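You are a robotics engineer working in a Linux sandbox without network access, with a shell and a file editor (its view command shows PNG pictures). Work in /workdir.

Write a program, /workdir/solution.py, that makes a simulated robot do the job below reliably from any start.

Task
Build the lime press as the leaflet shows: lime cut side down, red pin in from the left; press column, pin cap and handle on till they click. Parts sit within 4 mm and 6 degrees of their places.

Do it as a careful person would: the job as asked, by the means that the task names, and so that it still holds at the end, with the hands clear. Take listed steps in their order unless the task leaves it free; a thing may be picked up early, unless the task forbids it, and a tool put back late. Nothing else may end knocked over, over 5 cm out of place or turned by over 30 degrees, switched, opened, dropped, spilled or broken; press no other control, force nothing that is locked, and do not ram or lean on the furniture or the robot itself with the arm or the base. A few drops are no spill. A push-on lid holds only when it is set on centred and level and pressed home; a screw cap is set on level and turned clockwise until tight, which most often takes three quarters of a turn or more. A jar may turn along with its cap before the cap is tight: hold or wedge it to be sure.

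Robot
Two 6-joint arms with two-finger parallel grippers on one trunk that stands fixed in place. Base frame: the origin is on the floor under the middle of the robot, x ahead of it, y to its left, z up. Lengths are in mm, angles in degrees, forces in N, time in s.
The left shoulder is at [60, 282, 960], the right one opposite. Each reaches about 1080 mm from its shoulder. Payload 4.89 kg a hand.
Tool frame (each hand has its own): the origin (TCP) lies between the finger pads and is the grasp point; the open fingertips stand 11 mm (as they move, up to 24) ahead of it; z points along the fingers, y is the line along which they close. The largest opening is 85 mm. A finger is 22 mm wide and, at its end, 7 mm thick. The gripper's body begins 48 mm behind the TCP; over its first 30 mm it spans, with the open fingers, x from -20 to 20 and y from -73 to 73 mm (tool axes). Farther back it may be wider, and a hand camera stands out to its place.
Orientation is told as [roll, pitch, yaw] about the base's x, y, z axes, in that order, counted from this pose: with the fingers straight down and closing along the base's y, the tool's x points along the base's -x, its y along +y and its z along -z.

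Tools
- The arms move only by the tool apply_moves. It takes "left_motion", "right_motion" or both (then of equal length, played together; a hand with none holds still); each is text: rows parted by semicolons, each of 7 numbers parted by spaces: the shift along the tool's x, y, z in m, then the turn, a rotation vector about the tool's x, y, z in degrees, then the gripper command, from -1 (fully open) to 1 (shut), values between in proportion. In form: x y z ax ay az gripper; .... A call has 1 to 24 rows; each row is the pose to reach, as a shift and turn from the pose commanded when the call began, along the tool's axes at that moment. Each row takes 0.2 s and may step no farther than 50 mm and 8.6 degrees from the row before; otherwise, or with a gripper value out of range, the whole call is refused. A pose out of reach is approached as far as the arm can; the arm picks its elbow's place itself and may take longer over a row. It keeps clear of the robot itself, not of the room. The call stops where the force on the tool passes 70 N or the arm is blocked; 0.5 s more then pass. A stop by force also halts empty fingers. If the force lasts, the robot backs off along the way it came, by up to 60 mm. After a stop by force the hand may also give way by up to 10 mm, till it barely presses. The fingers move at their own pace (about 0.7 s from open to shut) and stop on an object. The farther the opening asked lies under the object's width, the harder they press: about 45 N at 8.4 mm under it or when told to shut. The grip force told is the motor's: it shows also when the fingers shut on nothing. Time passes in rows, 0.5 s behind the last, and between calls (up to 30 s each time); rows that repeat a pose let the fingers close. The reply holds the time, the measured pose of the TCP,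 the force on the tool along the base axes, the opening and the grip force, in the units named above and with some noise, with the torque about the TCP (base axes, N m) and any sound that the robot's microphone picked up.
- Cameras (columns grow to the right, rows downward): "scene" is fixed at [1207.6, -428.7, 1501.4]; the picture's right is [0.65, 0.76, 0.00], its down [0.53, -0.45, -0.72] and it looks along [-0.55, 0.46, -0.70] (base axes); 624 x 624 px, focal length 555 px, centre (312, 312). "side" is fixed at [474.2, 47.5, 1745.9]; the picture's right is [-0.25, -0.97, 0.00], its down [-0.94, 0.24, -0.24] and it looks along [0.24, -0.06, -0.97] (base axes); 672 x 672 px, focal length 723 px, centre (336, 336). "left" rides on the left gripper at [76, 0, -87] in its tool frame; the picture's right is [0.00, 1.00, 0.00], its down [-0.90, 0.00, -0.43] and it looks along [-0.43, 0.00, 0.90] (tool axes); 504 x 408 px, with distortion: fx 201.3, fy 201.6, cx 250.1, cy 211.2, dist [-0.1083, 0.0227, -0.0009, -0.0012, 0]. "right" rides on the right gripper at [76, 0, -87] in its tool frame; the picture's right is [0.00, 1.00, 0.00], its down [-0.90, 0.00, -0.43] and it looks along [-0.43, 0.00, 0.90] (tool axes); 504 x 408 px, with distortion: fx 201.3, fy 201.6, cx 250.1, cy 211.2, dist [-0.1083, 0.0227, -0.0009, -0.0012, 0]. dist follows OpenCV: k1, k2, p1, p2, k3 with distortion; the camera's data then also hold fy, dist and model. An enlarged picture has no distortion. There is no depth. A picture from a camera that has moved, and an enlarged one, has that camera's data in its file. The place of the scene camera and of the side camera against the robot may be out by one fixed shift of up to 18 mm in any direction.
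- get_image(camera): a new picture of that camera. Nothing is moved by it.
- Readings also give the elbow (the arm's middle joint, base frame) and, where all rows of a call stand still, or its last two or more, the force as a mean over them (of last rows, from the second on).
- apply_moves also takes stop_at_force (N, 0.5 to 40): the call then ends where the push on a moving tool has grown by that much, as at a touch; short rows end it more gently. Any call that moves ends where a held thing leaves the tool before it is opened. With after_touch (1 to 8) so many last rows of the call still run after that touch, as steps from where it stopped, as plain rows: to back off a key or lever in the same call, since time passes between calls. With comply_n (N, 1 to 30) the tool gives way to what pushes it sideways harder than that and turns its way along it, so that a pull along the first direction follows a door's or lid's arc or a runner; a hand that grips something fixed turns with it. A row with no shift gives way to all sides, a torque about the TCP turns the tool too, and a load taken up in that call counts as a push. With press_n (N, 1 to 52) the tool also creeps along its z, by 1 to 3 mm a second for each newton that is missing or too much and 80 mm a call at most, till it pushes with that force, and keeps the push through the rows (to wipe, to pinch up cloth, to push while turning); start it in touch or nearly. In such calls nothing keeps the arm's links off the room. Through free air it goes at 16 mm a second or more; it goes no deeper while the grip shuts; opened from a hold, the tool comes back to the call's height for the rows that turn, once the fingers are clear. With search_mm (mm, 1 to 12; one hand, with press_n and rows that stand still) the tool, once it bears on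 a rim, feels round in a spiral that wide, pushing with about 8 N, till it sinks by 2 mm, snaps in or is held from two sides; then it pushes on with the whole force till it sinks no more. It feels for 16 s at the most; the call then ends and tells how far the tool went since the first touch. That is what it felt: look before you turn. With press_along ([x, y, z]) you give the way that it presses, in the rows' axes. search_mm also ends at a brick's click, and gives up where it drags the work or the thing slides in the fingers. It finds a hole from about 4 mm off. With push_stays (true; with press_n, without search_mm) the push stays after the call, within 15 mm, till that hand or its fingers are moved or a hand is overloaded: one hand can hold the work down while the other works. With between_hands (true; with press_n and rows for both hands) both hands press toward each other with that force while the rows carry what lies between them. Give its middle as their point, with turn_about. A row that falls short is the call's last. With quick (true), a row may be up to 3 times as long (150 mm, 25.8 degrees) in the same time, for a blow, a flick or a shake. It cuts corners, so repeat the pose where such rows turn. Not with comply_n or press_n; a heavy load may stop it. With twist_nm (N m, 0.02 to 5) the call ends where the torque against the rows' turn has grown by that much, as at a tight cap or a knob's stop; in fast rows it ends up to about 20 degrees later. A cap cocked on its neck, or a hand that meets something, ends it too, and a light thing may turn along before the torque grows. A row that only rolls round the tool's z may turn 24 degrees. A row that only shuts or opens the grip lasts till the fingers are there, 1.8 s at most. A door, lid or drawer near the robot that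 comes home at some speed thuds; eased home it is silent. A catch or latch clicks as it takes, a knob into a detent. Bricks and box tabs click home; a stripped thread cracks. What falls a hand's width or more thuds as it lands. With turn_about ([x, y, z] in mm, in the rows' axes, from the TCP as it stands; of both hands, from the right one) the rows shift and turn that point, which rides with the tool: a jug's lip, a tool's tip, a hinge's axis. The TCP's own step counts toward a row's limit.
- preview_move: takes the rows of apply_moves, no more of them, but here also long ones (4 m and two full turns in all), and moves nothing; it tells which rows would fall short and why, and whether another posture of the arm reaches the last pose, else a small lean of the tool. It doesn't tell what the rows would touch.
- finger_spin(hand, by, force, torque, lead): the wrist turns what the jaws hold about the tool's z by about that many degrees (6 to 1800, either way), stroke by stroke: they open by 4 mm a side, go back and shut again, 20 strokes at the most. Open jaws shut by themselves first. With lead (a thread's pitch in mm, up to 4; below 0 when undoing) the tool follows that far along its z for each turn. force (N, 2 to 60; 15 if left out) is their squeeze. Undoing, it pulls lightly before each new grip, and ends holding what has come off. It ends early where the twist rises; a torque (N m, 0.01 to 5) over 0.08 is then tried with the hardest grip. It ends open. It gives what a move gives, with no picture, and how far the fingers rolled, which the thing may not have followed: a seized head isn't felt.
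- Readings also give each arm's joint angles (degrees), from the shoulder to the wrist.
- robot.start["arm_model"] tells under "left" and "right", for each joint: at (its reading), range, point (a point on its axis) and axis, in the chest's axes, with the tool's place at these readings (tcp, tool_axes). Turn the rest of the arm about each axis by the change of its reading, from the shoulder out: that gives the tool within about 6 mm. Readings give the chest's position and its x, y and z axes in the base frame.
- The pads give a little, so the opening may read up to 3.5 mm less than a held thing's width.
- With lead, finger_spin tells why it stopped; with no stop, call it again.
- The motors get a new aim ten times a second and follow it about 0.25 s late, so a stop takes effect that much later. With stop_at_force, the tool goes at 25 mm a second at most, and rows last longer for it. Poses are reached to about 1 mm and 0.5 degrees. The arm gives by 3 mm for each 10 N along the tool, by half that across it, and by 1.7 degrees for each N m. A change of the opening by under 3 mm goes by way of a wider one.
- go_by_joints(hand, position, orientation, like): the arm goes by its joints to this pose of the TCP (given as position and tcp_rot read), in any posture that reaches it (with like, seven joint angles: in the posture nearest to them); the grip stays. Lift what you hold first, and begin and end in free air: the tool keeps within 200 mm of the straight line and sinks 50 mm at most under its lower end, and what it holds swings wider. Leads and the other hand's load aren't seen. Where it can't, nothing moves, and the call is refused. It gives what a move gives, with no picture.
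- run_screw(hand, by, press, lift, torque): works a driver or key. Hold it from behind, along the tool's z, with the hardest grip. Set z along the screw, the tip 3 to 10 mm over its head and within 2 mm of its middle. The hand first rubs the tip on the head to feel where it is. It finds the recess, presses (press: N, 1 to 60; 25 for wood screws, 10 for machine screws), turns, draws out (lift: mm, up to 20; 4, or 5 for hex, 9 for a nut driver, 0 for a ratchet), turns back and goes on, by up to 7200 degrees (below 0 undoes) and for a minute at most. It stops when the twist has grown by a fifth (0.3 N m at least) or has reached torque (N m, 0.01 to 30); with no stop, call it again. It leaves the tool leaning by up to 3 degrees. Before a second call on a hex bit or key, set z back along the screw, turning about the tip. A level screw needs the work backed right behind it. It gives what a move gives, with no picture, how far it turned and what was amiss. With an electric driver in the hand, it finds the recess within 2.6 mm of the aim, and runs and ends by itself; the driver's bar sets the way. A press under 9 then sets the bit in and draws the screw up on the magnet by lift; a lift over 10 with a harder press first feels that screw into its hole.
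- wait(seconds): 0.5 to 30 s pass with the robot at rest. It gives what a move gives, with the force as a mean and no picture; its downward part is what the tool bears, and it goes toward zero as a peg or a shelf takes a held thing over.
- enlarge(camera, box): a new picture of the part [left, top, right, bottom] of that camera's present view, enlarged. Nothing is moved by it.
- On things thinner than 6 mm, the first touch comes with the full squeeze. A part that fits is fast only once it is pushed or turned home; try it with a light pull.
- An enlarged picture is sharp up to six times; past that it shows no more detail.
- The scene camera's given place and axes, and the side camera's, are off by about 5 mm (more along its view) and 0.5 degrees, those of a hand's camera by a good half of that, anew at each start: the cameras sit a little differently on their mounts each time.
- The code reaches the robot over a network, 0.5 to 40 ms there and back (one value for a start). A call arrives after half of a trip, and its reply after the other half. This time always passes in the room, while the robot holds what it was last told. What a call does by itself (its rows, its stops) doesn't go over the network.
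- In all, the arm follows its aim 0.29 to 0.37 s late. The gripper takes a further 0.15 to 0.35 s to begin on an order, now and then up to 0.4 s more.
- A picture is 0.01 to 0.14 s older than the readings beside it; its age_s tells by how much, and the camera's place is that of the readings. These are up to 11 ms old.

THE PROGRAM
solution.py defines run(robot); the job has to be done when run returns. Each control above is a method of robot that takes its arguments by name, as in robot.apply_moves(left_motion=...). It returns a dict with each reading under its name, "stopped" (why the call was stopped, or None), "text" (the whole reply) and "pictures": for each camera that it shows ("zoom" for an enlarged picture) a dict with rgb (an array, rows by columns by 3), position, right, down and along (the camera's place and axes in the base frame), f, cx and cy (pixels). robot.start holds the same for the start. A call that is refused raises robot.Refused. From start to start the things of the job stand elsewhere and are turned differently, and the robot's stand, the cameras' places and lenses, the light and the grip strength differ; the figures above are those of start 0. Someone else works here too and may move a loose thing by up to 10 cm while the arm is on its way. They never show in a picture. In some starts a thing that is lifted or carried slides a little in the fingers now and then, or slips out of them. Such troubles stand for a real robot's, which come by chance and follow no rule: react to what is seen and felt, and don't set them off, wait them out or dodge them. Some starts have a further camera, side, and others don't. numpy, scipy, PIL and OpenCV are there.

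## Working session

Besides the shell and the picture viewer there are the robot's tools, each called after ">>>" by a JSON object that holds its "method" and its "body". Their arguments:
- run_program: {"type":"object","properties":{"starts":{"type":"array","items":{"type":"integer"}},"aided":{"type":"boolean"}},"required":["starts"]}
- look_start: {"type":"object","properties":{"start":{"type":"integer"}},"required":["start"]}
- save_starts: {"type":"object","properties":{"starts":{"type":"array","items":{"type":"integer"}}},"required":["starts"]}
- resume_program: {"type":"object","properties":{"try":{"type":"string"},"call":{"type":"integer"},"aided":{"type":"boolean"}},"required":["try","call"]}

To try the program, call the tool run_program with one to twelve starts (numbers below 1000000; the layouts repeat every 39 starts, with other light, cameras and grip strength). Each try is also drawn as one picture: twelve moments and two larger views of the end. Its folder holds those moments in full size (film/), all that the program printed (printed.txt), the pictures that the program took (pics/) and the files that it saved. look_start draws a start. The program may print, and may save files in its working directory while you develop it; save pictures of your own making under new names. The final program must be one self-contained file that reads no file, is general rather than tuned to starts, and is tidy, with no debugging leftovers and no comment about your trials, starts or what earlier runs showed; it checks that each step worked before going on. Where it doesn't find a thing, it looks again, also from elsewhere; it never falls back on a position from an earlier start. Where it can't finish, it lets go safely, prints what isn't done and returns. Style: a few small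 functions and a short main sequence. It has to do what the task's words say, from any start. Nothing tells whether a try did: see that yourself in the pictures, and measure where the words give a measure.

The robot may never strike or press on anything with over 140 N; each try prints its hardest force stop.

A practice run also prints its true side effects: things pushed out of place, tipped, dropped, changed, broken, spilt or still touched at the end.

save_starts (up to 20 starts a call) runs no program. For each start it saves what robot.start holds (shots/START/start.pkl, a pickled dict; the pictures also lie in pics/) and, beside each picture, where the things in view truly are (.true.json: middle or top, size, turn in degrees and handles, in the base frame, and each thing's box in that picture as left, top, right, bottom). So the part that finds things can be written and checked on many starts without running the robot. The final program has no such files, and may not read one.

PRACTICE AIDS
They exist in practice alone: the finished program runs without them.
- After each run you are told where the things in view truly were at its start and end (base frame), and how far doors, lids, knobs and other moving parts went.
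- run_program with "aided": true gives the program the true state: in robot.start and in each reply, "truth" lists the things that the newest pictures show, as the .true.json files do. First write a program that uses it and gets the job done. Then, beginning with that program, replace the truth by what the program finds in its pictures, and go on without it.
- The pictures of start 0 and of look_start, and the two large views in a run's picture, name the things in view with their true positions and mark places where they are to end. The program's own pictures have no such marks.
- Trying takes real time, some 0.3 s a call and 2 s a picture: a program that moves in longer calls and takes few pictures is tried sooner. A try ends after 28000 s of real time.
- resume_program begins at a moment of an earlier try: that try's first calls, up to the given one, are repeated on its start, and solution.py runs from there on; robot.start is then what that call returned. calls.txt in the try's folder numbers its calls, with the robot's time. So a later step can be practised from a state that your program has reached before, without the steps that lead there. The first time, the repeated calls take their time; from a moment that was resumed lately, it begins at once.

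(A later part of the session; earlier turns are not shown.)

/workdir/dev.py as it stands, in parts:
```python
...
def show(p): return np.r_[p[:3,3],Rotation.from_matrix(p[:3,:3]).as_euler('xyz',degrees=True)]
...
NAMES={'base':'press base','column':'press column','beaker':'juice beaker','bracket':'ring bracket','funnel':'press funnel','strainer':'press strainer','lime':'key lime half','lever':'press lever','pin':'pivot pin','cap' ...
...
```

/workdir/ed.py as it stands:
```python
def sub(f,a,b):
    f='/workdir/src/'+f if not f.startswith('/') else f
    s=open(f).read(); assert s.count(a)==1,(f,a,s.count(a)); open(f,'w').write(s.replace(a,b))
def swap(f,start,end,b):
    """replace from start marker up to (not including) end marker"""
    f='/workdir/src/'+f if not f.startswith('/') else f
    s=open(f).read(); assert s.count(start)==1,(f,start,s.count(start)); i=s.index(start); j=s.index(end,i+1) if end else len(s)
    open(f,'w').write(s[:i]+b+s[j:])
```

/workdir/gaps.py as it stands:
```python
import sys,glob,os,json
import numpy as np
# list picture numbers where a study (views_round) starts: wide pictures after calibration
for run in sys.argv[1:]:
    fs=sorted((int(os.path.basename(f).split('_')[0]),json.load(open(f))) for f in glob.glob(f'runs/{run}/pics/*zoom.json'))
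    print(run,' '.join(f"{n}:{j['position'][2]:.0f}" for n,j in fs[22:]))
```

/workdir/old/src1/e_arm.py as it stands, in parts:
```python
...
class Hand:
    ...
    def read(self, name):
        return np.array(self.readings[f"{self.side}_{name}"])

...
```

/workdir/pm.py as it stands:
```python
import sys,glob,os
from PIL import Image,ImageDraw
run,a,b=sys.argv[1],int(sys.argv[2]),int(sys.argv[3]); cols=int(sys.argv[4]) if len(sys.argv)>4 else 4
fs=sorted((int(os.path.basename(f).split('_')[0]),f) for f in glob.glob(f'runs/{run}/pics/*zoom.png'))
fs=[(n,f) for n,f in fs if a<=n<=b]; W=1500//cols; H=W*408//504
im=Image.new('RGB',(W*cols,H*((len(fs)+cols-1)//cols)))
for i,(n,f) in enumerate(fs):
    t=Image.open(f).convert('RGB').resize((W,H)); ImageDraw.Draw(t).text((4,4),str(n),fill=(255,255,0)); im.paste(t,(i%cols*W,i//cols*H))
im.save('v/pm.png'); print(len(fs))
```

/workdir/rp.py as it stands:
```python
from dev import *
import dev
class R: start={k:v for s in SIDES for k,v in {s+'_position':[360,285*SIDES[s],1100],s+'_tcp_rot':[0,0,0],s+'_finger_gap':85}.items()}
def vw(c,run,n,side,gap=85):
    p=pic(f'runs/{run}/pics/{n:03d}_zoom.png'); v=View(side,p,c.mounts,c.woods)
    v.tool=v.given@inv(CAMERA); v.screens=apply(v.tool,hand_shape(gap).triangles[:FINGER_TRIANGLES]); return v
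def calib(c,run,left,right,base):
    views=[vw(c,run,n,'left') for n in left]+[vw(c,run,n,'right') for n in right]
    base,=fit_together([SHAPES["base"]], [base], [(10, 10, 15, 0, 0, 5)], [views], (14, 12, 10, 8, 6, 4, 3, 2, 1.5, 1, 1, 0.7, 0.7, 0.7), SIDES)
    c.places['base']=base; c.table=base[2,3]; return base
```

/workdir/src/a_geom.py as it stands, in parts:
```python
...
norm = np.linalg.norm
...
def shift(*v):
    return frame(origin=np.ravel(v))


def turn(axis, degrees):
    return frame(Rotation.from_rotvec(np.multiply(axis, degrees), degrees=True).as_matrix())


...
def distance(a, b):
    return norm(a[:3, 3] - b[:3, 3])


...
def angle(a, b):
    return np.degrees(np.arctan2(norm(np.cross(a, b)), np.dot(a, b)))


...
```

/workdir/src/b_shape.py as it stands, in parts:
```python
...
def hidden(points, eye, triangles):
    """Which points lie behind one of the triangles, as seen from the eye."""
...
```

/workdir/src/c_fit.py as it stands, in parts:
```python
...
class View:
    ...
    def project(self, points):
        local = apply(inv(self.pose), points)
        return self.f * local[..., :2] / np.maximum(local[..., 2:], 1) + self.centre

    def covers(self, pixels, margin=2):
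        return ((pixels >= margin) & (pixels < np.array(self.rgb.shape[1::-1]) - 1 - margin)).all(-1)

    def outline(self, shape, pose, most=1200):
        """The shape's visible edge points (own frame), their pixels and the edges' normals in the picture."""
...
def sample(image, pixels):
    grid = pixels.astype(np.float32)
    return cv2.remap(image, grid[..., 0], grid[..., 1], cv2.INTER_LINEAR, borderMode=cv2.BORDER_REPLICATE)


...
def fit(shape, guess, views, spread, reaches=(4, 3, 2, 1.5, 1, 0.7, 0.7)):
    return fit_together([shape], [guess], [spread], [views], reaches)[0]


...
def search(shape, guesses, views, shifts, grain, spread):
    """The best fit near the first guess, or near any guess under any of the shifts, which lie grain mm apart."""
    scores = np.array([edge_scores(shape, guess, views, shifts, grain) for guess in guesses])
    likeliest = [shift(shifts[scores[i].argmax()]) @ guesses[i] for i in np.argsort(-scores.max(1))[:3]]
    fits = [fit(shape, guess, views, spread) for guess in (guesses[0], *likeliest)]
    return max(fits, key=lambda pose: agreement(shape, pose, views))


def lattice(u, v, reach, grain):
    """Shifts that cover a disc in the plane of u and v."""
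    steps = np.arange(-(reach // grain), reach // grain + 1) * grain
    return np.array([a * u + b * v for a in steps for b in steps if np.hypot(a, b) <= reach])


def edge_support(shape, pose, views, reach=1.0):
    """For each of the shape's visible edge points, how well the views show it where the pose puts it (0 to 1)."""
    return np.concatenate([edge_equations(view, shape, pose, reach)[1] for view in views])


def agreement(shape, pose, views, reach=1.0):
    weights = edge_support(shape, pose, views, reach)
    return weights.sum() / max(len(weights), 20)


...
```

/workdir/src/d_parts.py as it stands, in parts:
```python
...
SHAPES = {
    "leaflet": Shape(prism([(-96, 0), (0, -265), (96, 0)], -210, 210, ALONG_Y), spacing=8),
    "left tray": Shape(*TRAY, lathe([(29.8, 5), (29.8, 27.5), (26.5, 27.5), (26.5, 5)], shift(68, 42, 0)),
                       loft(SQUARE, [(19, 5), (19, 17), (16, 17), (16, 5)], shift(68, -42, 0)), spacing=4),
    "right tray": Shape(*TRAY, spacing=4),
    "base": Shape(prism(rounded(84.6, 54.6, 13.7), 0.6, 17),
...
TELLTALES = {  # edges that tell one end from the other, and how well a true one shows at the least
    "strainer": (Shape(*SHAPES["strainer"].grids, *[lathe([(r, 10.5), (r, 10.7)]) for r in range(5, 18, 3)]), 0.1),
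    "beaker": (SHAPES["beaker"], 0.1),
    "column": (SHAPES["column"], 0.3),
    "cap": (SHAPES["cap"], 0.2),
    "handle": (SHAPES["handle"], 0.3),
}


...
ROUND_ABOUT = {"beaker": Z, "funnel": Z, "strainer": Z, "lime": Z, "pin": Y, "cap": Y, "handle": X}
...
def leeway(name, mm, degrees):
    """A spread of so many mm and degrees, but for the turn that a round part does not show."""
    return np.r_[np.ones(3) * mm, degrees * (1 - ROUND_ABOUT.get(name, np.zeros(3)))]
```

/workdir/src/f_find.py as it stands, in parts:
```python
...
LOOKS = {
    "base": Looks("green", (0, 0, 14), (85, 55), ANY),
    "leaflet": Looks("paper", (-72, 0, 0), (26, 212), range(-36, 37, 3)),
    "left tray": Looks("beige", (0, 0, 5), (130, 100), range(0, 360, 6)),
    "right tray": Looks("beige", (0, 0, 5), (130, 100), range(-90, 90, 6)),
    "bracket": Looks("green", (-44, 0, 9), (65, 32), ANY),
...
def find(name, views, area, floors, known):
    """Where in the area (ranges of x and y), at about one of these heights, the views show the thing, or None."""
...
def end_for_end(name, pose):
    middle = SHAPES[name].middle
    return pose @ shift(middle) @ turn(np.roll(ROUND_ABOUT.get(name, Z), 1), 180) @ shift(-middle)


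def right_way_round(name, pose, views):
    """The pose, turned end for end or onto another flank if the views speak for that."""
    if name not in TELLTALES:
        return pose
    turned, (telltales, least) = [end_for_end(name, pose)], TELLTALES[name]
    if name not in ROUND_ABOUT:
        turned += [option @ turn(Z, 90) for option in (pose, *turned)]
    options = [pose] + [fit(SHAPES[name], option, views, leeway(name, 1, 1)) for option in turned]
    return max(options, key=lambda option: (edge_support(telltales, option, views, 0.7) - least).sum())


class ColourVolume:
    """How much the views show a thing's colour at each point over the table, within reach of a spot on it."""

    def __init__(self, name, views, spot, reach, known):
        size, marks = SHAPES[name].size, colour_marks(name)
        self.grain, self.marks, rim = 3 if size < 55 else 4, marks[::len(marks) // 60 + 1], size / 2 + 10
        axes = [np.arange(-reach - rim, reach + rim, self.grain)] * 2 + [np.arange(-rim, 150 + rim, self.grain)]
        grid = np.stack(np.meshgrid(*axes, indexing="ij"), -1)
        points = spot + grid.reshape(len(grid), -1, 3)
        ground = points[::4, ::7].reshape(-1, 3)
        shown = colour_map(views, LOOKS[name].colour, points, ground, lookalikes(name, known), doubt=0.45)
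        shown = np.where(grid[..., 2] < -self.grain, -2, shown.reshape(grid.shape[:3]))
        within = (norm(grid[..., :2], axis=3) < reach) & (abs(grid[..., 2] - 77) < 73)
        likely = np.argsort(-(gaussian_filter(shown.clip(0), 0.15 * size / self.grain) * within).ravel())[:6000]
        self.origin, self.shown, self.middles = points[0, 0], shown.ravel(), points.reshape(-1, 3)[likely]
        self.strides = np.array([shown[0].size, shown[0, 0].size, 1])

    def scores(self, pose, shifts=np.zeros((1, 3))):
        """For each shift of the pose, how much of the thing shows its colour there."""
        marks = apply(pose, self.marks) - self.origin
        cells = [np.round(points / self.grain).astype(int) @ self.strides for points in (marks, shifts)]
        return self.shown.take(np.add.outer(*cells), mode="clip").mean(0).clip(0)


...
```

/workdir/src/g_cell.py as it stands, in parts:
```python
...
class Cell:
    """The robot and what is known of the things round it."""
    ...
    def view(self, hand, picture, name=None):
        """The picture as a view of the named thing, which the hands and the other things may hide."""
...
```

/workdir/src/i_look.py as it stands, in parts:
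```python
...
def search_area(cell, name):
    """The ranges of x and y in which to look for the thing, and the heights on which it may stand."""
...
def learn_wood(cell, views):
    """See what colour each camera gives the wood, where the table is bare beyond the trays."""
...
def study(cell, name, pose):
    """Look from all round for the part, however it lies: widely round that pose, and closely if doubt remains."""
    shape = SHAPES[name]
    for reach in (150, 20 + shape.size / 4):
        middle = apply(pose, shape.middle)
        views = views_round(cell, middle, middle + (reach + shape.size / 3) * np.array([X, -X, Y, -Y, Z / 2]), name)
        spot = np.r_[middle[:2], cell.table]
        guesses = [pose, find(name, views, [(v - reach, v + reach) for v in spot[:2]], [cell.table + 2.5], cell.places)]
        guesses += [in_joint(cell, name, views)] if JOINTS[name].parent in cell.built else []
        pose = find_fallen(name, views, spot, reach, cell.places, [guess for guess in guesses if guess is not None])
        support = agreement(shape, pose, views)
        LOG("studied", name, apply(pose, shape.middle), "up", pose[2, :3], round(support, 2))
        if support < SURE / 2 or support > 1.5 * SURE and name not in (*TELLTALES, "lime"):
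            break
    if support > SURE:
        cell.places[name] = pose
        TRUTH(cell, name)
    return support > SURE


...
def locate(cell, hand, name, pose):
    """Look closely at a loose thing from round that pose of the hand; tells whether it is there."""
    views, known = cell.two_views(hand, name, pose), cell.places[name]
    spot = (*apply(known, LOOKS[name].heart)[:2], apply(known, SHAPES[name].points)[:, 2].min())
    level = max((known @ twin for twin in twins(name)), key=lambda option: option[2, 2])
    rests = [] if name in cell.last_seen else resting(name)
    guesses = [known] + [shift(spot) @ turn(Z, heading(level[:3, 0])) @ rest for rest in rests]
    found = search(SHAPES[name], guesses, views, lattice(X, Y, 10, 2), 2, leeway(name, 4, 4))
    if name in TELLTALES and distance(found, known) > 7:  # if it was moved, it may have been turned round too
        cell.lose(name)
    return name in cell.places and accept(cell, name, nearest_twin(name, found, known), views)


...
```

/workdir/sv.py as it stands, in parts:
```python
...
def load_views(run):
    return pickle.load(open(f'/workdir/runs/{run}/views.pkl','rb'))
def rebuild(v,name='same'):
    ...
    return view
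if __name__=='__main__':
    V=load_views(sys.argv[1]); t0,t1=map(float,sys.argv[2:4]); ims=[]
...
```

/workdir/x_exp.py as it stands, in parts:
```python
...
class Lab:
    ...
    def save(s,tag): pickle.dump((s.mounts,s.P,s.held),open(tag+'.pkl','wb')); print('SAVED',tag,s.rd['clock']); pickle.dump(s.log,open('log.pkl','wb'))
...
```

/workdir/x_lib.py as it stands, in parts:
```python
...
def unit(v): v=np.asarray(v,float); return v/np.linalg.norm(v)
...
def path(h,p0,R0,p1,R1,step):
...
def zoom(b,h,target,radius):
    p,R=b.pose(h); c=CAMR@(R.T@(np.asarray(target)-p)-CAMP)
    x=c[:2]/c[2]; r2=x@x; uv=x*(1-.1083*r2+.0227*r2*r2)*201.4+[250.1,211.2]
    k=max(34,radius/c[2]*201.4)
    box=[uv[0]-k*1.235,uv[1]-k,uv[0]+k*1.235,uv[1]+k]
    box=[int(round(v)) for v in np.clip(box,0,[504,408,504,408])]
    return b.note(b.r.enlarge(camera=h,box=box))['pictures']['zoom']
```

View /workdir/v/pm.png

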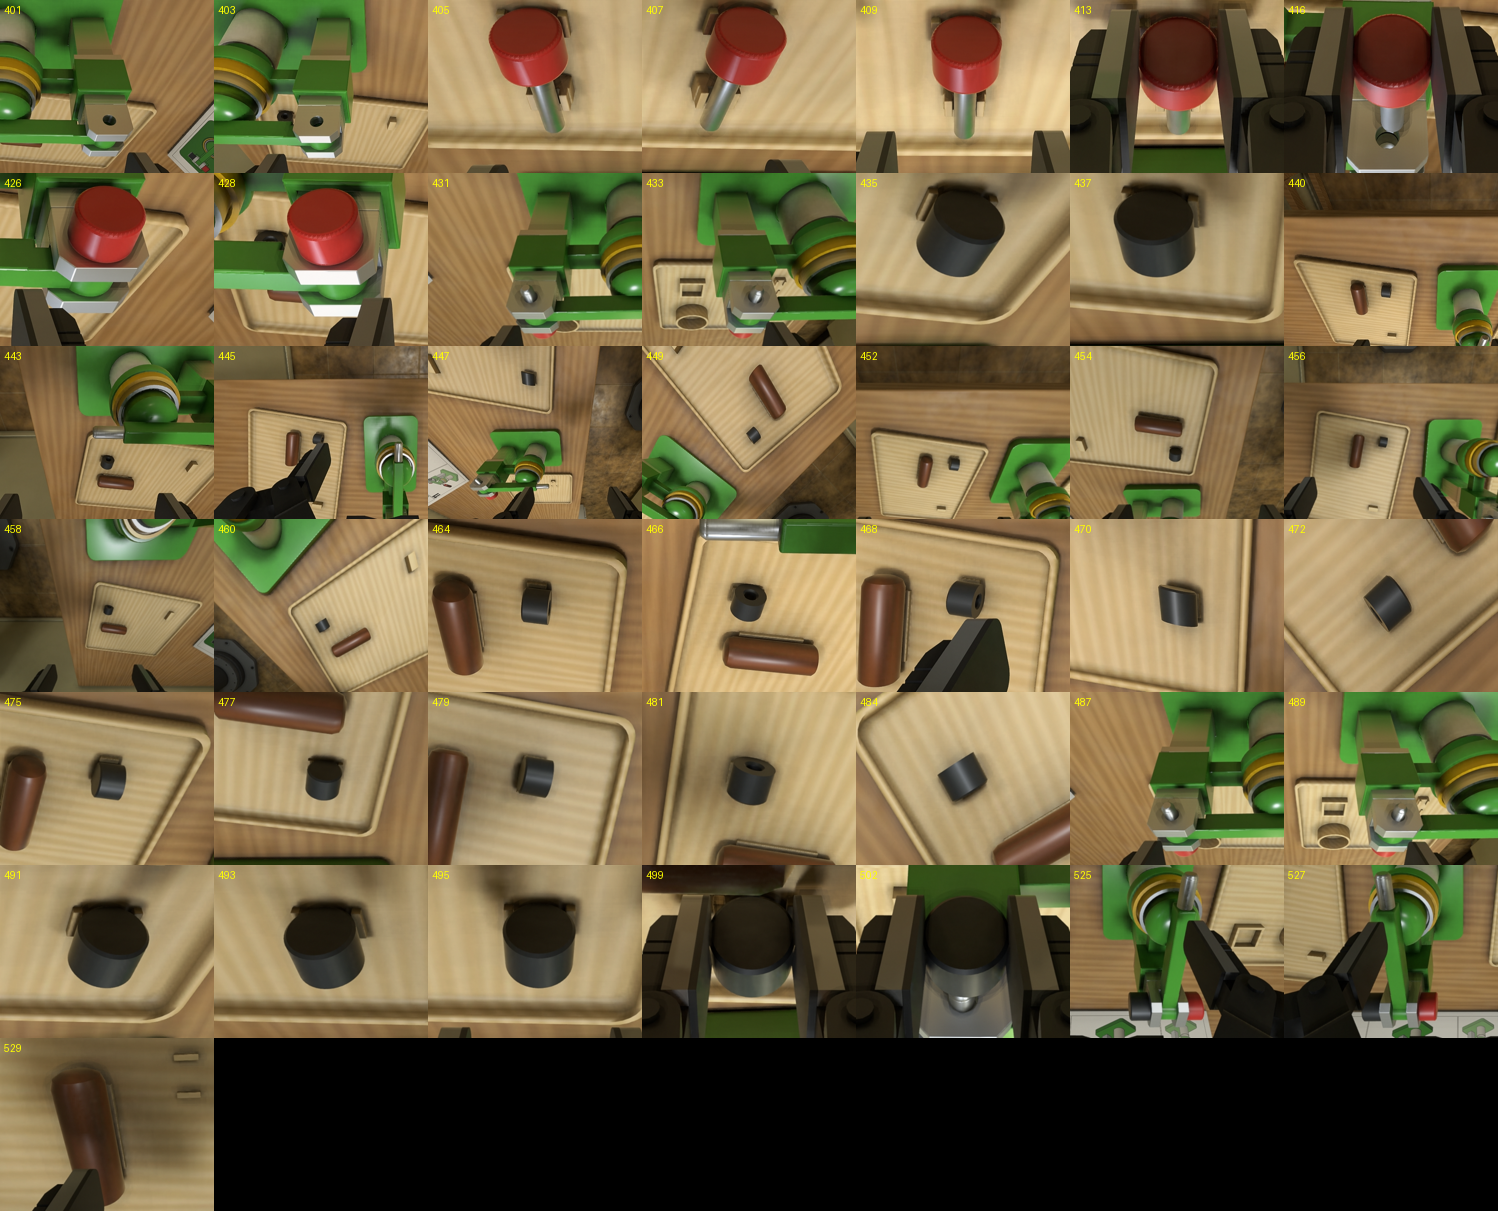

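```bash
cd /workdir && python3 pm.py 049_start596 529 830 8
```

```text
62
```

View /workdir/v/pm.png

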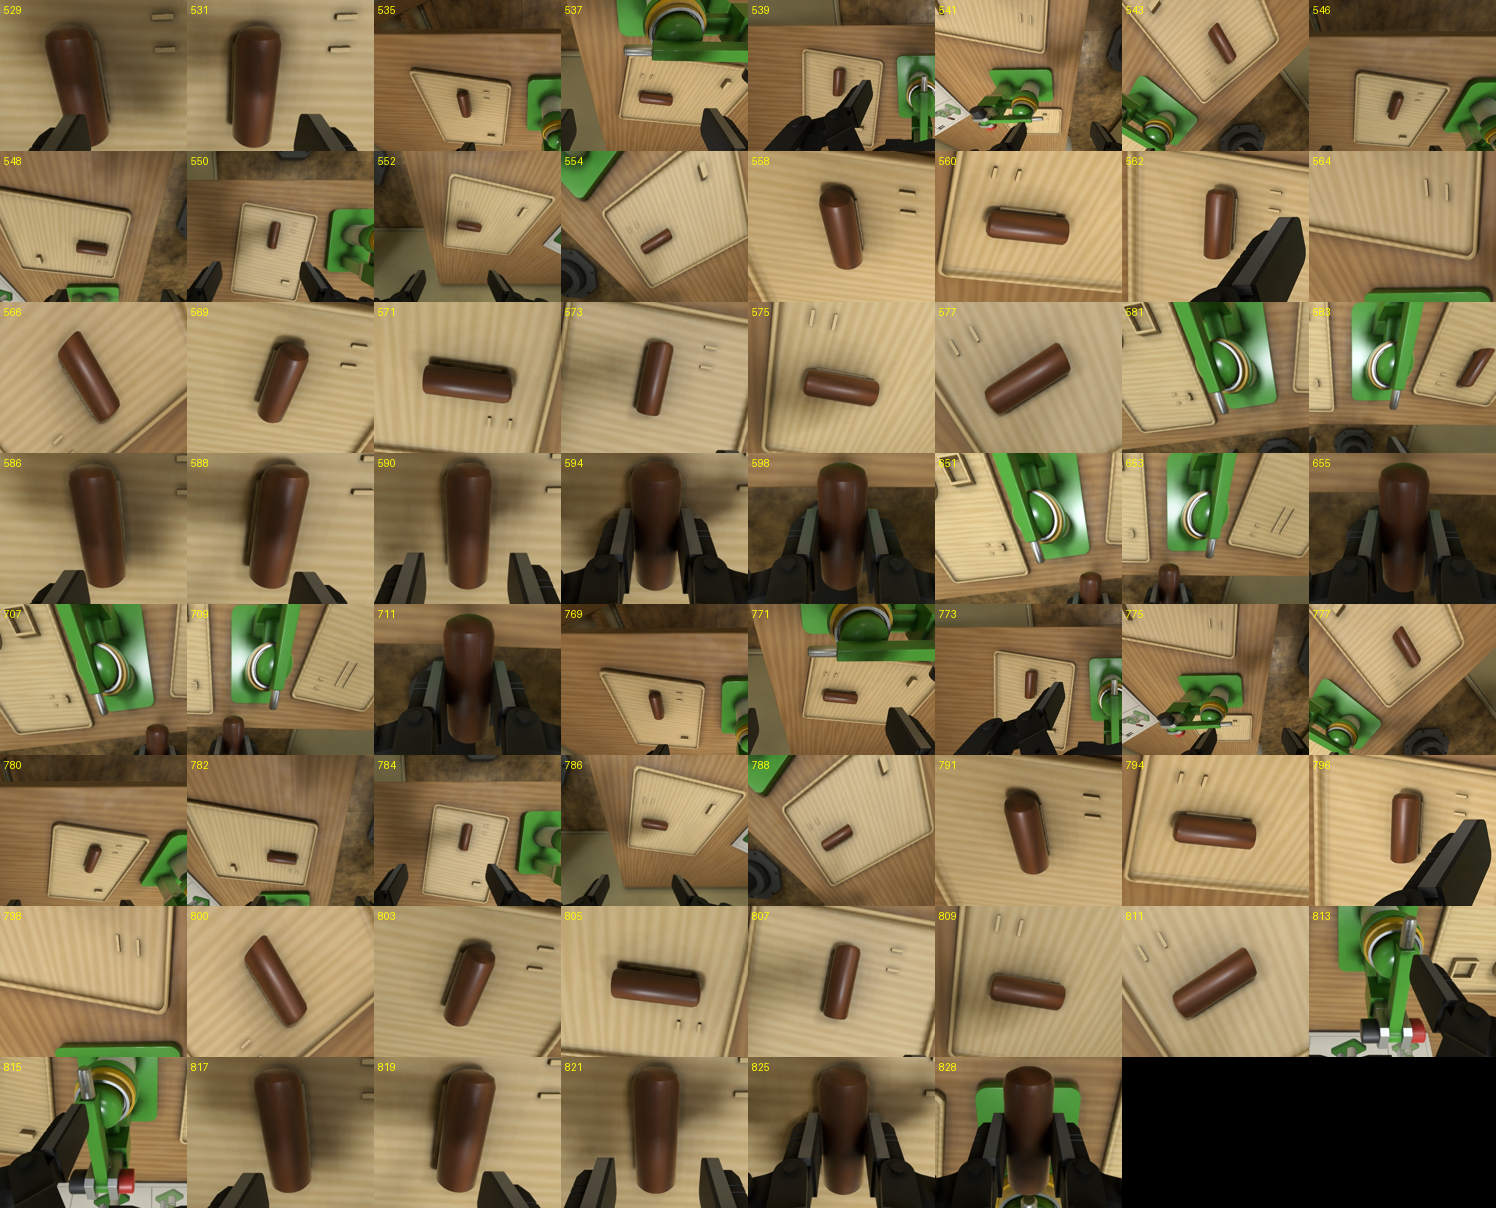

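```bash
cd /workdir && python3 gaps.py 049_start596 | cut -c1-900; ls runs/049_start596/pics | grep zoom.png | head -34 | tr '\n' ' '; cat > /tmp/h1.py <<'E'
from rp import *
run='049_start596'
c=Cell(R)
N=sorted(int(os.path.basename(f).split('_')[0]) for f in glob.glob(f'runs/{run}/pics/*zoom.png'))
base=shift(743,-34,740)@turn(Z,201)
print(show(calib(c,run,N[12:17],N[17:22],base)),c.mounts)
sv=[vw(c,run,n,'left' if i%4<2 else 'right') for i,n in enumerate(N[:12])]
learn_wood(c,sv)
for name in list(LOOKS)[1:]:
    c.places[name]=find(name,sv,*search_area(c,name),c.places); print(name,show(c.places[name]))
for L,Rr in (((535,537,539,541,543),(546,548,550,552,554)),((558,560,562,564,566),(569,571,573,575,577)),((791,794,796,798,800),(803,805,807,809,811))):
    views=[vw(c,run,n,'left') for n in L]+[vw(c,run,n,'right') for n in Rr]
    if L[0]==535:
        t=search(SHAPES['right tray'],[c.places['right tray']@turn(Z,a) for a in range(-6,7,2)],views,lattice(X,Y,20,2),2,leeway('x',4,4)); print('tray',show(t))
    p=search(SHAPES['handle'],[c.places['handle']],views,lattice(X,Y,20,2),2,leeway('handle',4,6)); print(show(p),agreement(SHAPES['handle'],p,views))
    q=fit(SHAPES['handle'],end_for_end('handle',p),views,leeway('handle',1,1))
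    for o in (p,q):
        print([ (round(float((edge_support(SHAPES['handle'],o,[v],0.7)-0.3).sum()),1),len(edge_support(SHAPES['handle'],o,[v],0.7))) for v in views],(edge_support(SHAPES['handle'],o,views,0.7)-0.3).sum())
E
PYTHONPATH=.:$PYTHONPATH python3 /tmp/h1.py | grep -v "^find"
```

```text
049_start596 53:914 55:915 59:860 77:926 79:926 83:934 86:932 88:962 90:964 93:963 97:890 101:941 114:899 116:902 118:908 120:907 124:994 126:1001 129:1050 131:1002 133:1034 137:990 139:1000 142:1048 144:999 146:1032 150:994 152:1000 154:1050 157:1001 159:1032 162:990 165:1001 167:1048 169:1000 171:1031 174:885 176:886 178:895 180:893 182:892 187:848 190:887 199:897 201:897 204:1008 206:1010 209:884 211:883 213:882 217:838 220:997 233:987 235:986 237:974 239:974 241:912 243:911 246:912 250:867 253:963 265:975 267:975 270:1020 272:1021 282:967 284:966 286:891 288:894 290:902 295:855 298:968 305:988 307:988 310:972 312:971 314:885 316:882 318:908 322:864 325:987 334:1011 336:1011 338:1021 340:1021 342:900 344:904 348:990 350:1001 352:1049 354:1000 356:1031 359:993 361:1001 364:1048 366:1000 368:1032 370:1020 372:1019 374:903 376:900 379:903 383:857 386:1007 395:1013 397:1012 401:977 403:97
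003_zoom.png 004_zoom.png 005_zoom.png 006_zoom.png 010_zoom.png 011_zoom.png 012_zoom.png 013_zoom.png 017_zoom.png 018_zoom.png 019_zoom.png 020_zoom.png 026_zoom.png 028_zoom.png 031_zoom.png 033_zoom.png 036_zoom.png 040_zoom.png 043_zoom.png 045_zoom.png 048_zoom.png 050_zoom.png 053_zoom.png 055_zoom.png 059_zoom.png 077_zoom.png 079_zoom.png 083_zoom.png 086_zoom.png 088_zoom.png 090_zoom.png 093_zoom.png 097_zoom.png 101_zoom.png [ 743.02  -33.79  740.04    0.     -0.   -158.67] {'left': array([-0.75,  2.92, -0.45, -0.24,  0.31, -0.11]), 'right': array([-0.83,  1.29,  2.41, -0.16,  0.01, -0.21])}
wood [-0.27000001072883606, -0.75, -0.25999999046325684, -0.7300000190734863]
leaflet [1161.43 -109.37  740.04    0.      0.      0.  ]
left tray [813.29 159.62 736.7    0.    -0.     0.37]
right tray [ 831.99 -229.8   737.34   -0.     -0.    -11.9 ]
bracket [806.79 200.75 744.14   0.     0.     0.59]
lever [ 936.39 -195.31  763.89    0.     -0.    -11.79]
lime [ 798.19 -411.02  741.67   -0.      0.      0.  ]
funnel [805.69 316.49 738.61  -0.51  -0.2    0.  ]
pin [752.12 125.45 755.32  -0.     0.     2.  ]
handle [ 807.17 -229.79  755.06   -0.     -0.    -11.47]
beaker [ 866.09 -277.27  744.12    0.     -0.      0.  ]
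strainer [ 900.23 -403.13  741.01   -0.     -0.     -0.  ]
column [971.68 144.46 741.12  -0.     0.    50.4 ]
cap [ 754.03 -161.13  755.22    0.      0.      0.73]
tray [ 838.29 -241.99  737.25    0.34   -0.03   -9.46]
[ 812.86 -241.99  756.9    -0.01   -0.44   -9.4 ] 0.480232083913644
[(29.9, 195), (25.8, 184), (9.2, 159), (0.0, 0), (48.1, 163), (19.6, 186), (28.7, 165), (24.6, 166), (47.3, 179), (48.1, 164)] 281.34228298919834
[(23.8, 226), (26.0, 208), (17.6, 202), (0.0, 0), (49.9, 167), (10.2, 230), (28.7, 167), (25.6, 166), (49.5, 209), (50.0, 164)] 281.30600887810317
[ 812.76 -242.16  757.56   -0.03   -1.71   -9.6 ] 0.3915220240452084
[(3.5, 191), (-8.1, 172), (-11.5, 169), (0.0, 0), (6.8, 167), (8.0, 186), (-2.7, 162), (7.4, 165), (3.5, 183), (4.4, 166)] 11.367403663843088
[(0.5, 224), (-9.0, 212), (-13.6, 194), (0.0, 0), (1.2, 142), (12.7, 227), (7.9, 165), (14.4, 163), (5.3, 216), (16.2, 170)] 35.69067252467383
[ 813.07 -241.41  757.5    -0.03   -1.65   -9.4 ] 0.423086729840945
[(5.5, 189), (-11.6, 179), (-8.0, 159), (0.0, 0), (5.4, 165), (9.0, 182), (15.8, 162), (26.7, 167), (7.7, 183), (25.4, 166)] 75.85969366050351
[(1.9, 232), (-13.8, 209), (-11.9, 188), (0.0, 0), (1.3, 167), (12.2, 227), (16.7, 163), (29.5, 165), (12.5, 216), (26.1, 170)] 74.40750212369512
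```

```bash
cd /workdir && cat > /tmp/h2.py <<'E'
from sv import *
import re as _re
out=[]
for path in sorted(glob.glob('runs/04[0-8]_*/views.pkl')+glob.glob('runs/03[5-9]_*/views.pkl')):
    run=path.split('/')[1]; log=open(f'runs/{run}/log.txt').read()
    hits=[(int(m[1]),m[2],float(m[3])) for m in _re.finditer(r'(\d+) studied (cap|handle).*\] ([\d.]+)\n',log)]
    if not hits: continue
    V=load_views(run); n=0
    for t,name,s in hits:
        G=[v for v in V if v['name']==name and v['clock']<=t+0.6 and name not in v['things']][-10:]
        nxt=[v for v in V if v['clock']>t+0.6][:1]
        if s>0.3 and nxt and name in nxt[0]['things'] and len(G)==10 and n<3:
            out.append((run,t,name,nxt[0]['things'][name],G)); n+=1; print(run,t,name,s)
pickle.dump(out,open('/tmp/ends.pkl','wb'))
E
PYTHONPATH=.:$PYTHONPATH python3 /tmp/h2.py; cat > /tmp/h3.py <<'E'
from sv import *
rows=[]
for run,t,name,pose,G in pickle.load(open('/tmp/ends.pkl','rb')):
    views=[rebuild(v) for v in G]; ax=ROUND_ABOUT[name]; row=[]
    for o in (pose,end_for_end(name,pose)):
        n=o[:3,:3]@ax; cs=[unit(v.pose[:3,3]-o[:3,3])@n*v.covers(v.project(o[:3,3]))*(not hidden(o[None,:3,3],v.pose[:3,3],v.screens)[0]) for v in views]
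        u=unit(np.cross(Z+1e-3,n)); w=np.cross(n,u)
        for i in np.argsort(cs)[::-1][:3]:
            s=np.arange(-14,14,1/3); P=o[:3,3]+s[None,:,None]*u-s[:,None,None]*w
            im=(255*(sample(views[i].rgb,views[i].project(P))/255)**0.6).astype(np.uint8).copy(); cv2.putText(im,'%.2f'%cs[i],(0,10),0,.35,(0,255,255),1); row.append(im)
        row.append(np.full((84,8,3),255,np.uint8))
    rows.append(np.hstack(row))
while len(rows)%3: rows.append(rows[0]*0)
k=len(rows)//3
Image.fromarray(np.hstack([np.vstack(rows[i*k:i*k+k]) for i in range(3)])).save('v/a.png')
E
PYTHONPATH=.:$PYTHONPATH python3 /tmp/h3.py
```

```text
038_start11 1131 cap 0.57
038_start18 1137 handle 0.47
038_start21 1334 handle 0.49
038_start21 1530 handle 0.44
041_start8 1001 handle 0.41
043_start157 1190 cap 0.63
043_start159 1117 cap 0.52
043_start167 868 handle 0.38
047_start446 948 cap 0.51
047_start446 1100 cap 0.56
047_start447 1005 cap 0.58
047_start447 1152 cap 0.59
047_start466 798 handle 0.53
048_start507 1666 cap 0.64
048_start507 1876 handle 0.41
048_start509 822 cap 0.6
048_start509 1048 handle 0.45
048_start514 667 cap 0.6
048_start514 830 cap 0.55
048_start514 970 cap 0.6
048_start521 778 handle 0.45
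048_start543 1180 handle 0.43
```

View /workdir/v/a.png

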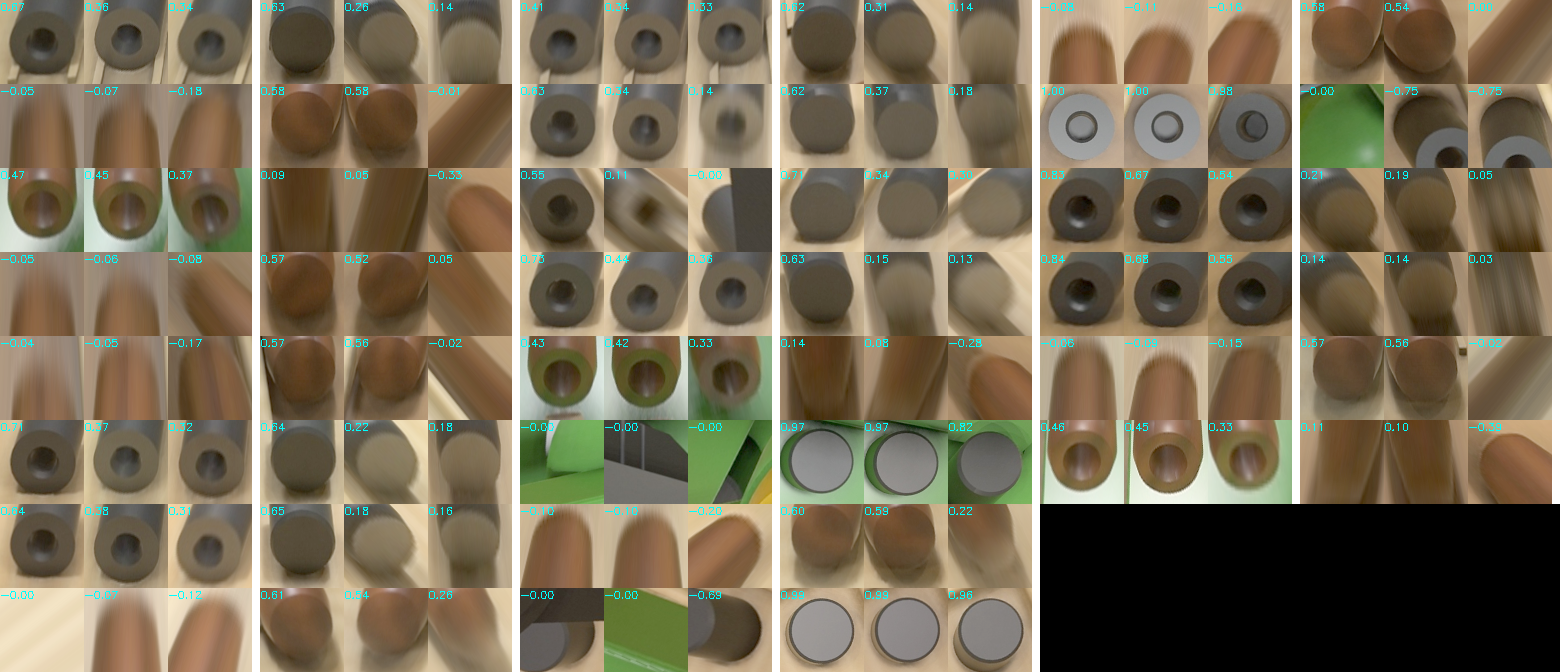

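```bash
cd /workdir && cat > /tmp/h4.py <<'E'
from sv import *
from rp import vw,calib,R
import io,contextlib
S=[(run,t,name,pose,[rebuild(v) for v in G]) for run,t,name,pose,G in pickle.load(open('/tmp/ends.pkl','rb'))]
c=Cell(R); c.mounts.update({'left': np.array([-0.75,  2.92, -0.45, -0.24,  0.31, -0.11]), 'right': np.array([-0.83,  1.29,  2.41, -0.16,  0.01, -0.21])}); run='049_start596'
for name,g,L,Rr in (('handle',(812.8,-242,757),(535,537,539,541,543),(546,548,550,552,554)),('handle',(812.8,-242,757),(558,560,562,564,566),(569,571,573,575,577)),('handle',(812.8,-242,757),(791,794,796,798,800),(803,805,807,809,811)),('cap',(758,-176,756),(464,466,468,470,472),(475,477,479,481,484))):
    views=[vw(c,run,n,'left') for n in L]+[vw(c,run,n,'right') for n in Rr]
    S.append((run,L[0],name,search(SHAPES[name],[shift(g)@turn(Z,-9)],views,lattice(X,Y,10,2),2,leeway(name,4,6)),views))
pickle.dump(S,open('/tmp/ends2.pkl','wb')) if 0 else 0
if __name__=='__main__':
  for run,t,name,pose,views in sorted(S,key=lambda s:s[2]):
    row=[]
    for o in (pose,end_for_end(name,pose)):
        sh=SHAPES[name]
        pts=np.vstack([v.outline(sh,o)[0] for v in views]); s=edge_support(sh,o,views,1.0)[norm(pts,axis=1)<7]
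        n=o[:3,:3]@ROUND_ABOUT[name]; u=unit(np.cross(Z+1e-3,n)); D=lattice(u,np.cross(n,u),8,1); tex=[]
        for v in views:
            cs=unit(v.pose[:3,3]-o[:3,3])@n
            if cs>0.25 and v.covers(v.project(o[:3,3])) and not hidden(o[None,:3,3],v.pose[:3,3],v.screens)[0]:
                T=np.log(sample(v.tone,v.project(o[:3,3]+D)[None])[0]+10); A=np.c_[D,np.ones(len(D))]
                tex.append(round(float((T-A@np.linalg.lstsq(A,T,rcond=None)[0]).std()),2))
        row.append(f'n{len(s):4d} sup {s.mean() if len(s) else 0:.2f} tex {str(tex):32s}')
    print(f'{run:13s}{t:5d} {name:7s}',' | '.join(row))
E
PYTHONPATH=.:$PYTHONPATH python3 /tmp/h4.py
```

```text
038_start11   1131 cap     n 173 sup 0.56 tex [0.3, 0.26, 0.27]                | n 138 sup 0.18 tex [0.05, 0.05]                    
043_start157  1190 cap     n 180 sup 0.60 tex [0.29, 0.26, 0.3, 0.26]          | n 135 sup 0.14 tex [0.05]                          
043_start159  1117 cap     n 141 sup 0.48 tex [0.28, 0.27, 0.27]               | n 133 sup 0.26 tex [0.06]                          
047_start446   948 cap     n 168 sup 0.45 tex [0.33, 0.25, 0.28]               | n 101 sup 0.10 tex [0.06, 0.06]                    
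047_start446  1100 cap     n 138 sup 0.61 tex [0.28, 0.28]                     | n 138 sup 0.10 tex [0.02, 0.04]                    
047_start447  1005 cap     n  65 sup 0.68 tex [0.27]                           | n 130 sup 0.04 tex [0.04, 0.03, 0.03]              
047_start447  1152 cap     n 201 sup 0.57 tex [0.34, 0.3, 0.3, 0.3]            | n 100 sup 0.22 tex [0.05]                          
048_start507  1666 cap     n   0 sup 0.00 tex []                               | n 251 sup 0.02 tex [0.17, 0.04, 0.04, 0.03, 0.03, 0.04]
048_start509   822 cap     n   0 sup 0.00 tex []                               | n 384 sup 0.00 tex [0.01, 0.01, 0.0, 0.01, 0.01, 0.01, 0.01, 0.0]
048_start514   667 cap     n 439 sup 0.66 tex [0.51, 0.28, 0.56, 0.34, 0.52, 0.58, 0.47, 0.41, 0.34] | n   0 sup 0.00 tex []                              
048_start514   830 cap     n 162 sup 0.55 tex [0.34, 0.38, 0.36, 0.18]         | n  96 sup 0.35 tex []                              
048_start514   970 cap     n 171 sup 0.61 tex [0.33, 0.39, 0.37, 0.18]         | n  94 sup 0.39 tex []                              
049_start596   464 cap     n 168 sup 0.59 tex [0.43, 0.33, 0.32]               | n 139 sup 0.15 tex [0.06]                          
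038_start18   1137 handle  n   0 sup 0.00 tex []                               | n  75 sup 0.05 tex [0.06, 0.06]                    
038_start21   1334 handle  n 272 sup 0.54 tex [0.21, 0.21, 0.18, 0.28, 0.24, 0.2] | n  62 sup 0.24 tex []                              
038_start21   1530 handle  n   0 sup 0.00 tex []                               | n 135 sup 0.18 tex [0.06, 0.08]                    
041_start8    1001 handle  n   0 sup 0.00 tex []                               | n  76 sup 0.08 tex [0.06, 0.07]                    
043_start167   868 handle  n   0 sup 0.00 tex []                               | n 173 sup 0.11 tex [0.06, 0.05, 0.05]              
047_start466   798 handle  n 275 sup 0.69 tex [0.26, 0.25, 0.24, 0.31, 0.29, 0.24] | n  62 sup 0.24 tex []                              
048_start507  1876 handle  n   0 sup 0.00 tex []                               | n 237 sup 0.14 tex [0.06, 0.06]                    
048_start509  1048 handle  n   0 sup 0.00 tex []                               | n 104 sup 0.08 tex [0.06, 0.04]                    
048_start521   778 handle  n   0 sup 0.00 tex []                               | n  76 sup 0.05 tex [0.04, 0.06]                    
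048_start543  1180 handle  n 272 sup 0.48 tex [0.23, 0.23, 0.2, 0.23]          | n  60 sup 0.22 tex []                              
049_start596   535 handle  n   0 sup 0.00 tex []                               | n 174 sup 0.24 tex [0.07, 0.08, 0.06]              
049_start596   558 handle  n   0 sup 0.00 tex []                               | n 168 sup 0.19 tex [0.05, 0.08, 0.04]              
049_start596   791 handle  n   0 sup 0.00 tex []                               | n 176 sup 0.18 tex [0.06, 0.09, 0.04]              
```

```bash
cd /workdir && sed -e 's/(cap|handle)/(beaker|strainer|column)/; s/ends.pkl/ends3.pkl/; s/; print(run,t,name,s)//' /tmp/h2.py > /tmp/h5.py && PYTHONPATH=.:$PYTHONPATH python3 /tmp/h5.py && cat > /tmp/h6.py <<'E'
from sv import *
for run,t,name,pose,G in sorted(pickle.load(open('/tmp/ends3.pkl','rb')),key=lambda s:s[2]):
    views=[rebuild(v) for v in G]; tr=(G[-1].get('truth') or {}).get(NAMES[name])
    turned,(tt,least)=[end_for_end(name,pose)],TELLTALES[name]
    if name not in ROUND_ABOUT: turned+=[o@turn(Z,90) for o in (pose,*turned)]
    opts=[pose]+[fit(SHAPES[name],o,views,leeway(name,1,1)) for o in turned]
    print(f'{run:13s}{t:5d} {name:9s} up',pose[2,:3],'true tilt',tr and tr['tilt'],[round(float((edge_support(tt,o,views,0.7)-least).sum())) for o in opts],[round(float((edge_support(tt,o,views,0.7)-least).sum())) for o in turned])
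E
PYTHONPATH=.:$PYTHONPATH python3 /tmp/h6.py
```

```text
038_start0     317 beaker    up [-0.39  0.05  0.92] true tilt 23 [485, 446] [410]
038_start18    318 beaker    up [-0.01  0.    1.  ] true tilt 0 [456, 391] [378]
038_start21    339 beaker    up [-0.  0.  1.] true tilt 0 [954, 597] [528]
038_start6     324 beaker    up [ 0. -0.  1.] true tilt 0 [917, 692] [652]
043_start178   334 beaker    up [ 0.   -0.01  1.  ] true tilt 0 [709, 476] [413]
043_start188   444 beaker    up [0.   0.01 1.  ] true tilt 0 [569, 421] [373]
047_start446   299 beaker    up [-1. -0.  0.] true tilt 90 [745, 620] [565]
047_start453   245 beaker    up [ 0. -0.  1.] true tilt 0 [807, 657] [482]
047_start453   388 beaker    up [ 0. -0.  1.] true tilt 0 [779, 522] [418]
048_start523   255 beaker    up [ 0.   -0.01  1.  ] true tilt 0 [701, 535] [450]
038_start9     292 column    up [-0.98 -0.13 -0.12] true tilt 97 [346, -161, 156, -119] [-172, 154, -127]
038_start9     497 column    up [-1.   -0.    0.06] true tilt 87 [650, 133, 363, 132] [128, 357, 141]
038_start9     689 column    up [0. 0. 1.] true tilt 0 [93, -136, -28, -162] [-166, -102, -192]
041_start3     266 column    up [ 0. -0.  1.] true tilt 0 [288, -10, 92, -42] [-4, 63, -32]
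043_start159   276 column    up [-0. -0.  1.] true tilt 0 [72, -167, -143, -201] [-172, -158, -212]
043_start183   369 column    up [ 0. -0.  1.] true tilt 0 [216, -62, 43, -72] [-83, 34, -94]
043_start183   559 column    up [ 0. -0.  1.] true tilt 0 [107, -132, -55, -145] [-171, -68, -183]
043_start183   750 column    up [ 0. -0.  1.] true tilt 0 [235, -87, 35, -100] [-101, 26, -115]
045_start3     193 column    up [-0. -0.  1.] true tilt 0 [507, 176, 298, 151] [172, 276, 150]
047_start447   215 column    up [-0.8   0.59 -0.13] true tilt 98 [445, -14, 163, 34] [-32, 144, -5]
047_start447   365 column    up [ 0. -0.  1.] true tilt 0 [257, -91, -20, -76] [-107, -39, -103]
047_start463   219 column    up [-0. -0.  1.] true tilt 0 [402, 24, -30, 34] [2, -25, 20]
047_start464   225 column    up [-0.    1.    0.09] true tilt 85 [918, 340, 522, 269] [325, 528, 245]
041_start10    683 strainer  up [ 0.28 -0.    0.96] true tilt 14 [678, 543] [536]
041_start10    862 strainer  up [ 0.01 -0.    1.  ] true tilt 0 [699, 536] [533]
041_start33    512 strainer  up [0.01 0.   1.  ] true tilt 0 [1180, 971] [969]
042_start28    607 strainer  up [-0.   -0.02  1.  ] true tilt 0 [1390, 1167] [1167]
042_start29    510 strainer  up [0.   0.01 1.  ] true tilt 0 [559, 428] [415]
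042_start4     498 strainer  up [0.01 0.   1.  ] true tilt 0 [1056, 865] [867]
043_start159   775 strainer  up [-0.02  0.    1.  ] true tilt 1 [1595, 1317] [1315]
043_start168   507 strainer  up [-0.01  0.01  1.  ] true tilt 0 [1097, 923] [918]
043_start187   718 strainer  up [-0.02  0.02  1.  ] true tilt 1 [1420, 1182] [1179]
043_start28    533 strainer  up [-0.03  0.    1.  ] true tilt 1 [1651, 1299] [1299]
047_start397   427 strainer  up [-0.36 -0.08  0.93] true tilt 22 [1411, 1153] [1153]
047_start443   549 strainer  up [-0.68 -0.05  0.73] true tilt 43 [1237, 1046] [1045]
048_start527   455 strainer  up [-0.02 -0.    1.  ] true tilt 1 [1589, 1276] [1276]
```

```bash
cd /workdir && cat > /tmp/p.py <<'E'
from ed import *
sub('d_parts.py','''    "cap": (SHAPES["cap"], 0.2),
    "handle": (SHAPES["handle"], 0.3),
}
''','''}
TWO_FACED = (*TELLTALES, "cap", "handle")  # look much the same when turned end for end
''')
swap('f_find.py','def right_way_round','class ColourVolume','''def bore_contrast(name, pose, view):
    """How clearly the view shows a bore at the part's origin; below zero if it shows a plain face there."""
    face, eye = pose[:3, :3] @ ROUND_ABOUT[name], view.pose[:3, 3]
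    disc = lattice(*np.linalg.svd([face])[2][1:], 8, 1)
    pixels, plane = view.project(pose[:3, 3] + disc), np.c_[disc, np.ones(len(disc))]
    unseen = hidden(pose[:3, 3] + disc, eye, view.screens) | ~view.covers(pixels)
    if unseen.any() or angle(face, eye - pose[:3, 3]) > 75:
        return 0
    tones = np.log(sample(view.tone, pixels[None])[0] + 10)
    return (tones - plane @ np.linalg.lstsq(plane, tones, rcond=1e-6)[0]).std() - 0.14


def likeness(name, pose, views):
    """How much the views speak for the part lying this way round."""
    if name not in TELLTALES:
        return sum(bore_contrast(name, pose, view) for view in views)
    telltales, least = TELLTALES[name]
    return (edge_support(telltales, pose, views, 0.7) - least).sum()


def right_way_round(name, pose, views):
    """The pose, turned end for end or onto another flank if the views speak for that."""
    if name not in TWO_FACED:
        return pose
    turned = [end_for_end(name, pose)]
    if name not in ROUND_ABOUT:
        turned += [option @ turn(Z, 90) for option in (pose, *turned)]
    options = [pose] + [fit(SHAPES[name], option, views, leeway(name, 1, 1)) for option in turned]
    return max(options, key=lambda option: likeness(name, option, views))


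''')
sub('i_look.py','name not in (*TELLTALES, "lime")','name not in (*TWO_FACED, "lime")')
sub('i_look.py','if name in TELLTALES and distance','if name in TWO_FACED and distance')
E
python3 - < /tmp/p.py; grep -n "TELLTALES\|TWO_FACED" src/*.py | cut -c1-150; sed -n '/def bore_contrast/,/class ColourVolume/p' src/f_find.py | tail -8
cat > /tmp/h7.py <<'E'
from h4 import *
for run,t,name,pose,views in S:
    print(name,round(likeness(name,pose,views)-likeness(name,end_for_end(name,pose),views),2),[round(distance(right_way_round(name,o,views),pose)) for o in (pose,end_for_end(name,pose))],end='; ')
E
PYTHONPATH=.:/tmp:$PYTHONPATH python3 /tmp/h7.py; python3 gaps.py 049_start590 | cut -c1-500
```

```text
src/d_parts.py:39:TELLTALES = {  # edges that tell one end from the other, and how well a true one shows at the least
src/d_parts.py:44:TWO_FACED = (*TELLTALES, "cap", "handle")  # look much the same when turned end for end
src/f_find.py:155:    if name not in TELLTALES:
src/f_find.py:157:    telltales, least = TELLTALES[name]
src/f_find.py:163:    if name not in TWO_FACED:
src/i_look.py:127:        if support < SURE / 2 or support > 1.5 * SURE and name not in (*TWO_FACED, "lime"):
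src/i_look.py:176:    if name in TWO_FACED and distance(found, known) > 7:  # if it was moved, it may have been turned round too
    turned = [end_for_end(name, pose)]
    if name not in ROUND_ABOUT:
        turned += [option @ turn(Z, 90) for option in (pose, *turned)]
    options = [pose] + [fit(SHAPES[name], option, views, leeway(name, 1, 1)) for option in turned]
    return max(options, key=lambda option: likeness(name, option, views))


class ColourVolume:
cap 0.5 [0, 0]; handle 0.16 [0, 0]; handle 0.48 [0, 0]; handle 0.14 [0, 0]; handle 0.15 [0, 0]; cap 0.64 [0, 0]; cap 0.47 [0, 0]; handle 0.27 [0, 0]; cap 0.61 [0, 0]; cap 0.49 [0, 0]; cap 0.46 [0, 0]; cap 0.76 [0, 0]; handle 0.76 [0, 0]; cap 0.53 [0, 0]; handle 0.17 [0, 0]; cap 1.06 [0, 0]; handle 0.18 [0, 0]; cap 2.75 [0, 0]; cap 0.69 [0, 0]; cap 0.71 [0, 0]; handle 0.18 [0, 0]; handle 0.33 [0, 0]; handle 0.21 [0, 0]; handle 0.25 [0, 0]; handle 0.23 [0, 0]; cap 0.55 [0, 0]; 049_start590 54:948 57:949 59:980 62:980 64:980 69:910 73:962 87:901 89:902 91:909 93:908 96:893 106:884 108:885 111:891 113:892 117:992 119:1000 121:1049 124:1000 126:1032 130:992 132:1001 134:1049 137:1000 139:1033 143:992 145:1001 148:1049 150:1001 152:1032 156:992 158:1001 160:1049 162:1001 165:1033 167:885 170:884 172:895 174:896 176:895 180:850 184:888 191:896 194:896 197:1009 199:1007 201:884 203:884 206:884 210:840 213:998 224:985 226:993 229:965 231:964 233:902 235:902 237:901 241:857 2
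```

```bash
cd /workdir && cat > ends.py <<'E'
"""montage of each try's last looks at the press"""
import sys,glob,os
from PIL import Image,ImageDraw
runs=sorted(glob.glob(f'runs/{sys.argv[1]}_*')); W,H=250,202
im=Image.new('RGB',(W*6,H*((len(runs)+1)//2)))
for i,r in enumerate(runs):
    fs=sorted(glob.glob(r+'/pics/*zoom.png'),key=lambda f:int(os.path.basename(f).split('_')[0]))
    last=Image.open(r+'/film.png').convert('RGB').crop((120,600,520,1000))
    for k,t in enumerate([Image.open(fs[-7]),Image.open(fs[-6]),Image.open(sorted(glob.glob(r+'/film/*'))[-1])]):
        t=t.convert('RGB')
        if k==2: w,h=t.size; t=t.crop((w*.15,h*.2,w*.85,h*.77))
        t=t.resize((W,H)); ImageDraw.Draw(t).text((4,4),r[-3:],fill=(255,255,0)); im.paste(t,((i%2*3+k)*W,i//2*H))
im.save('v/ends.png')
E
python3 ends.py 049; python3 pm.py 049_start590 78 150 7
```

```text
23
```

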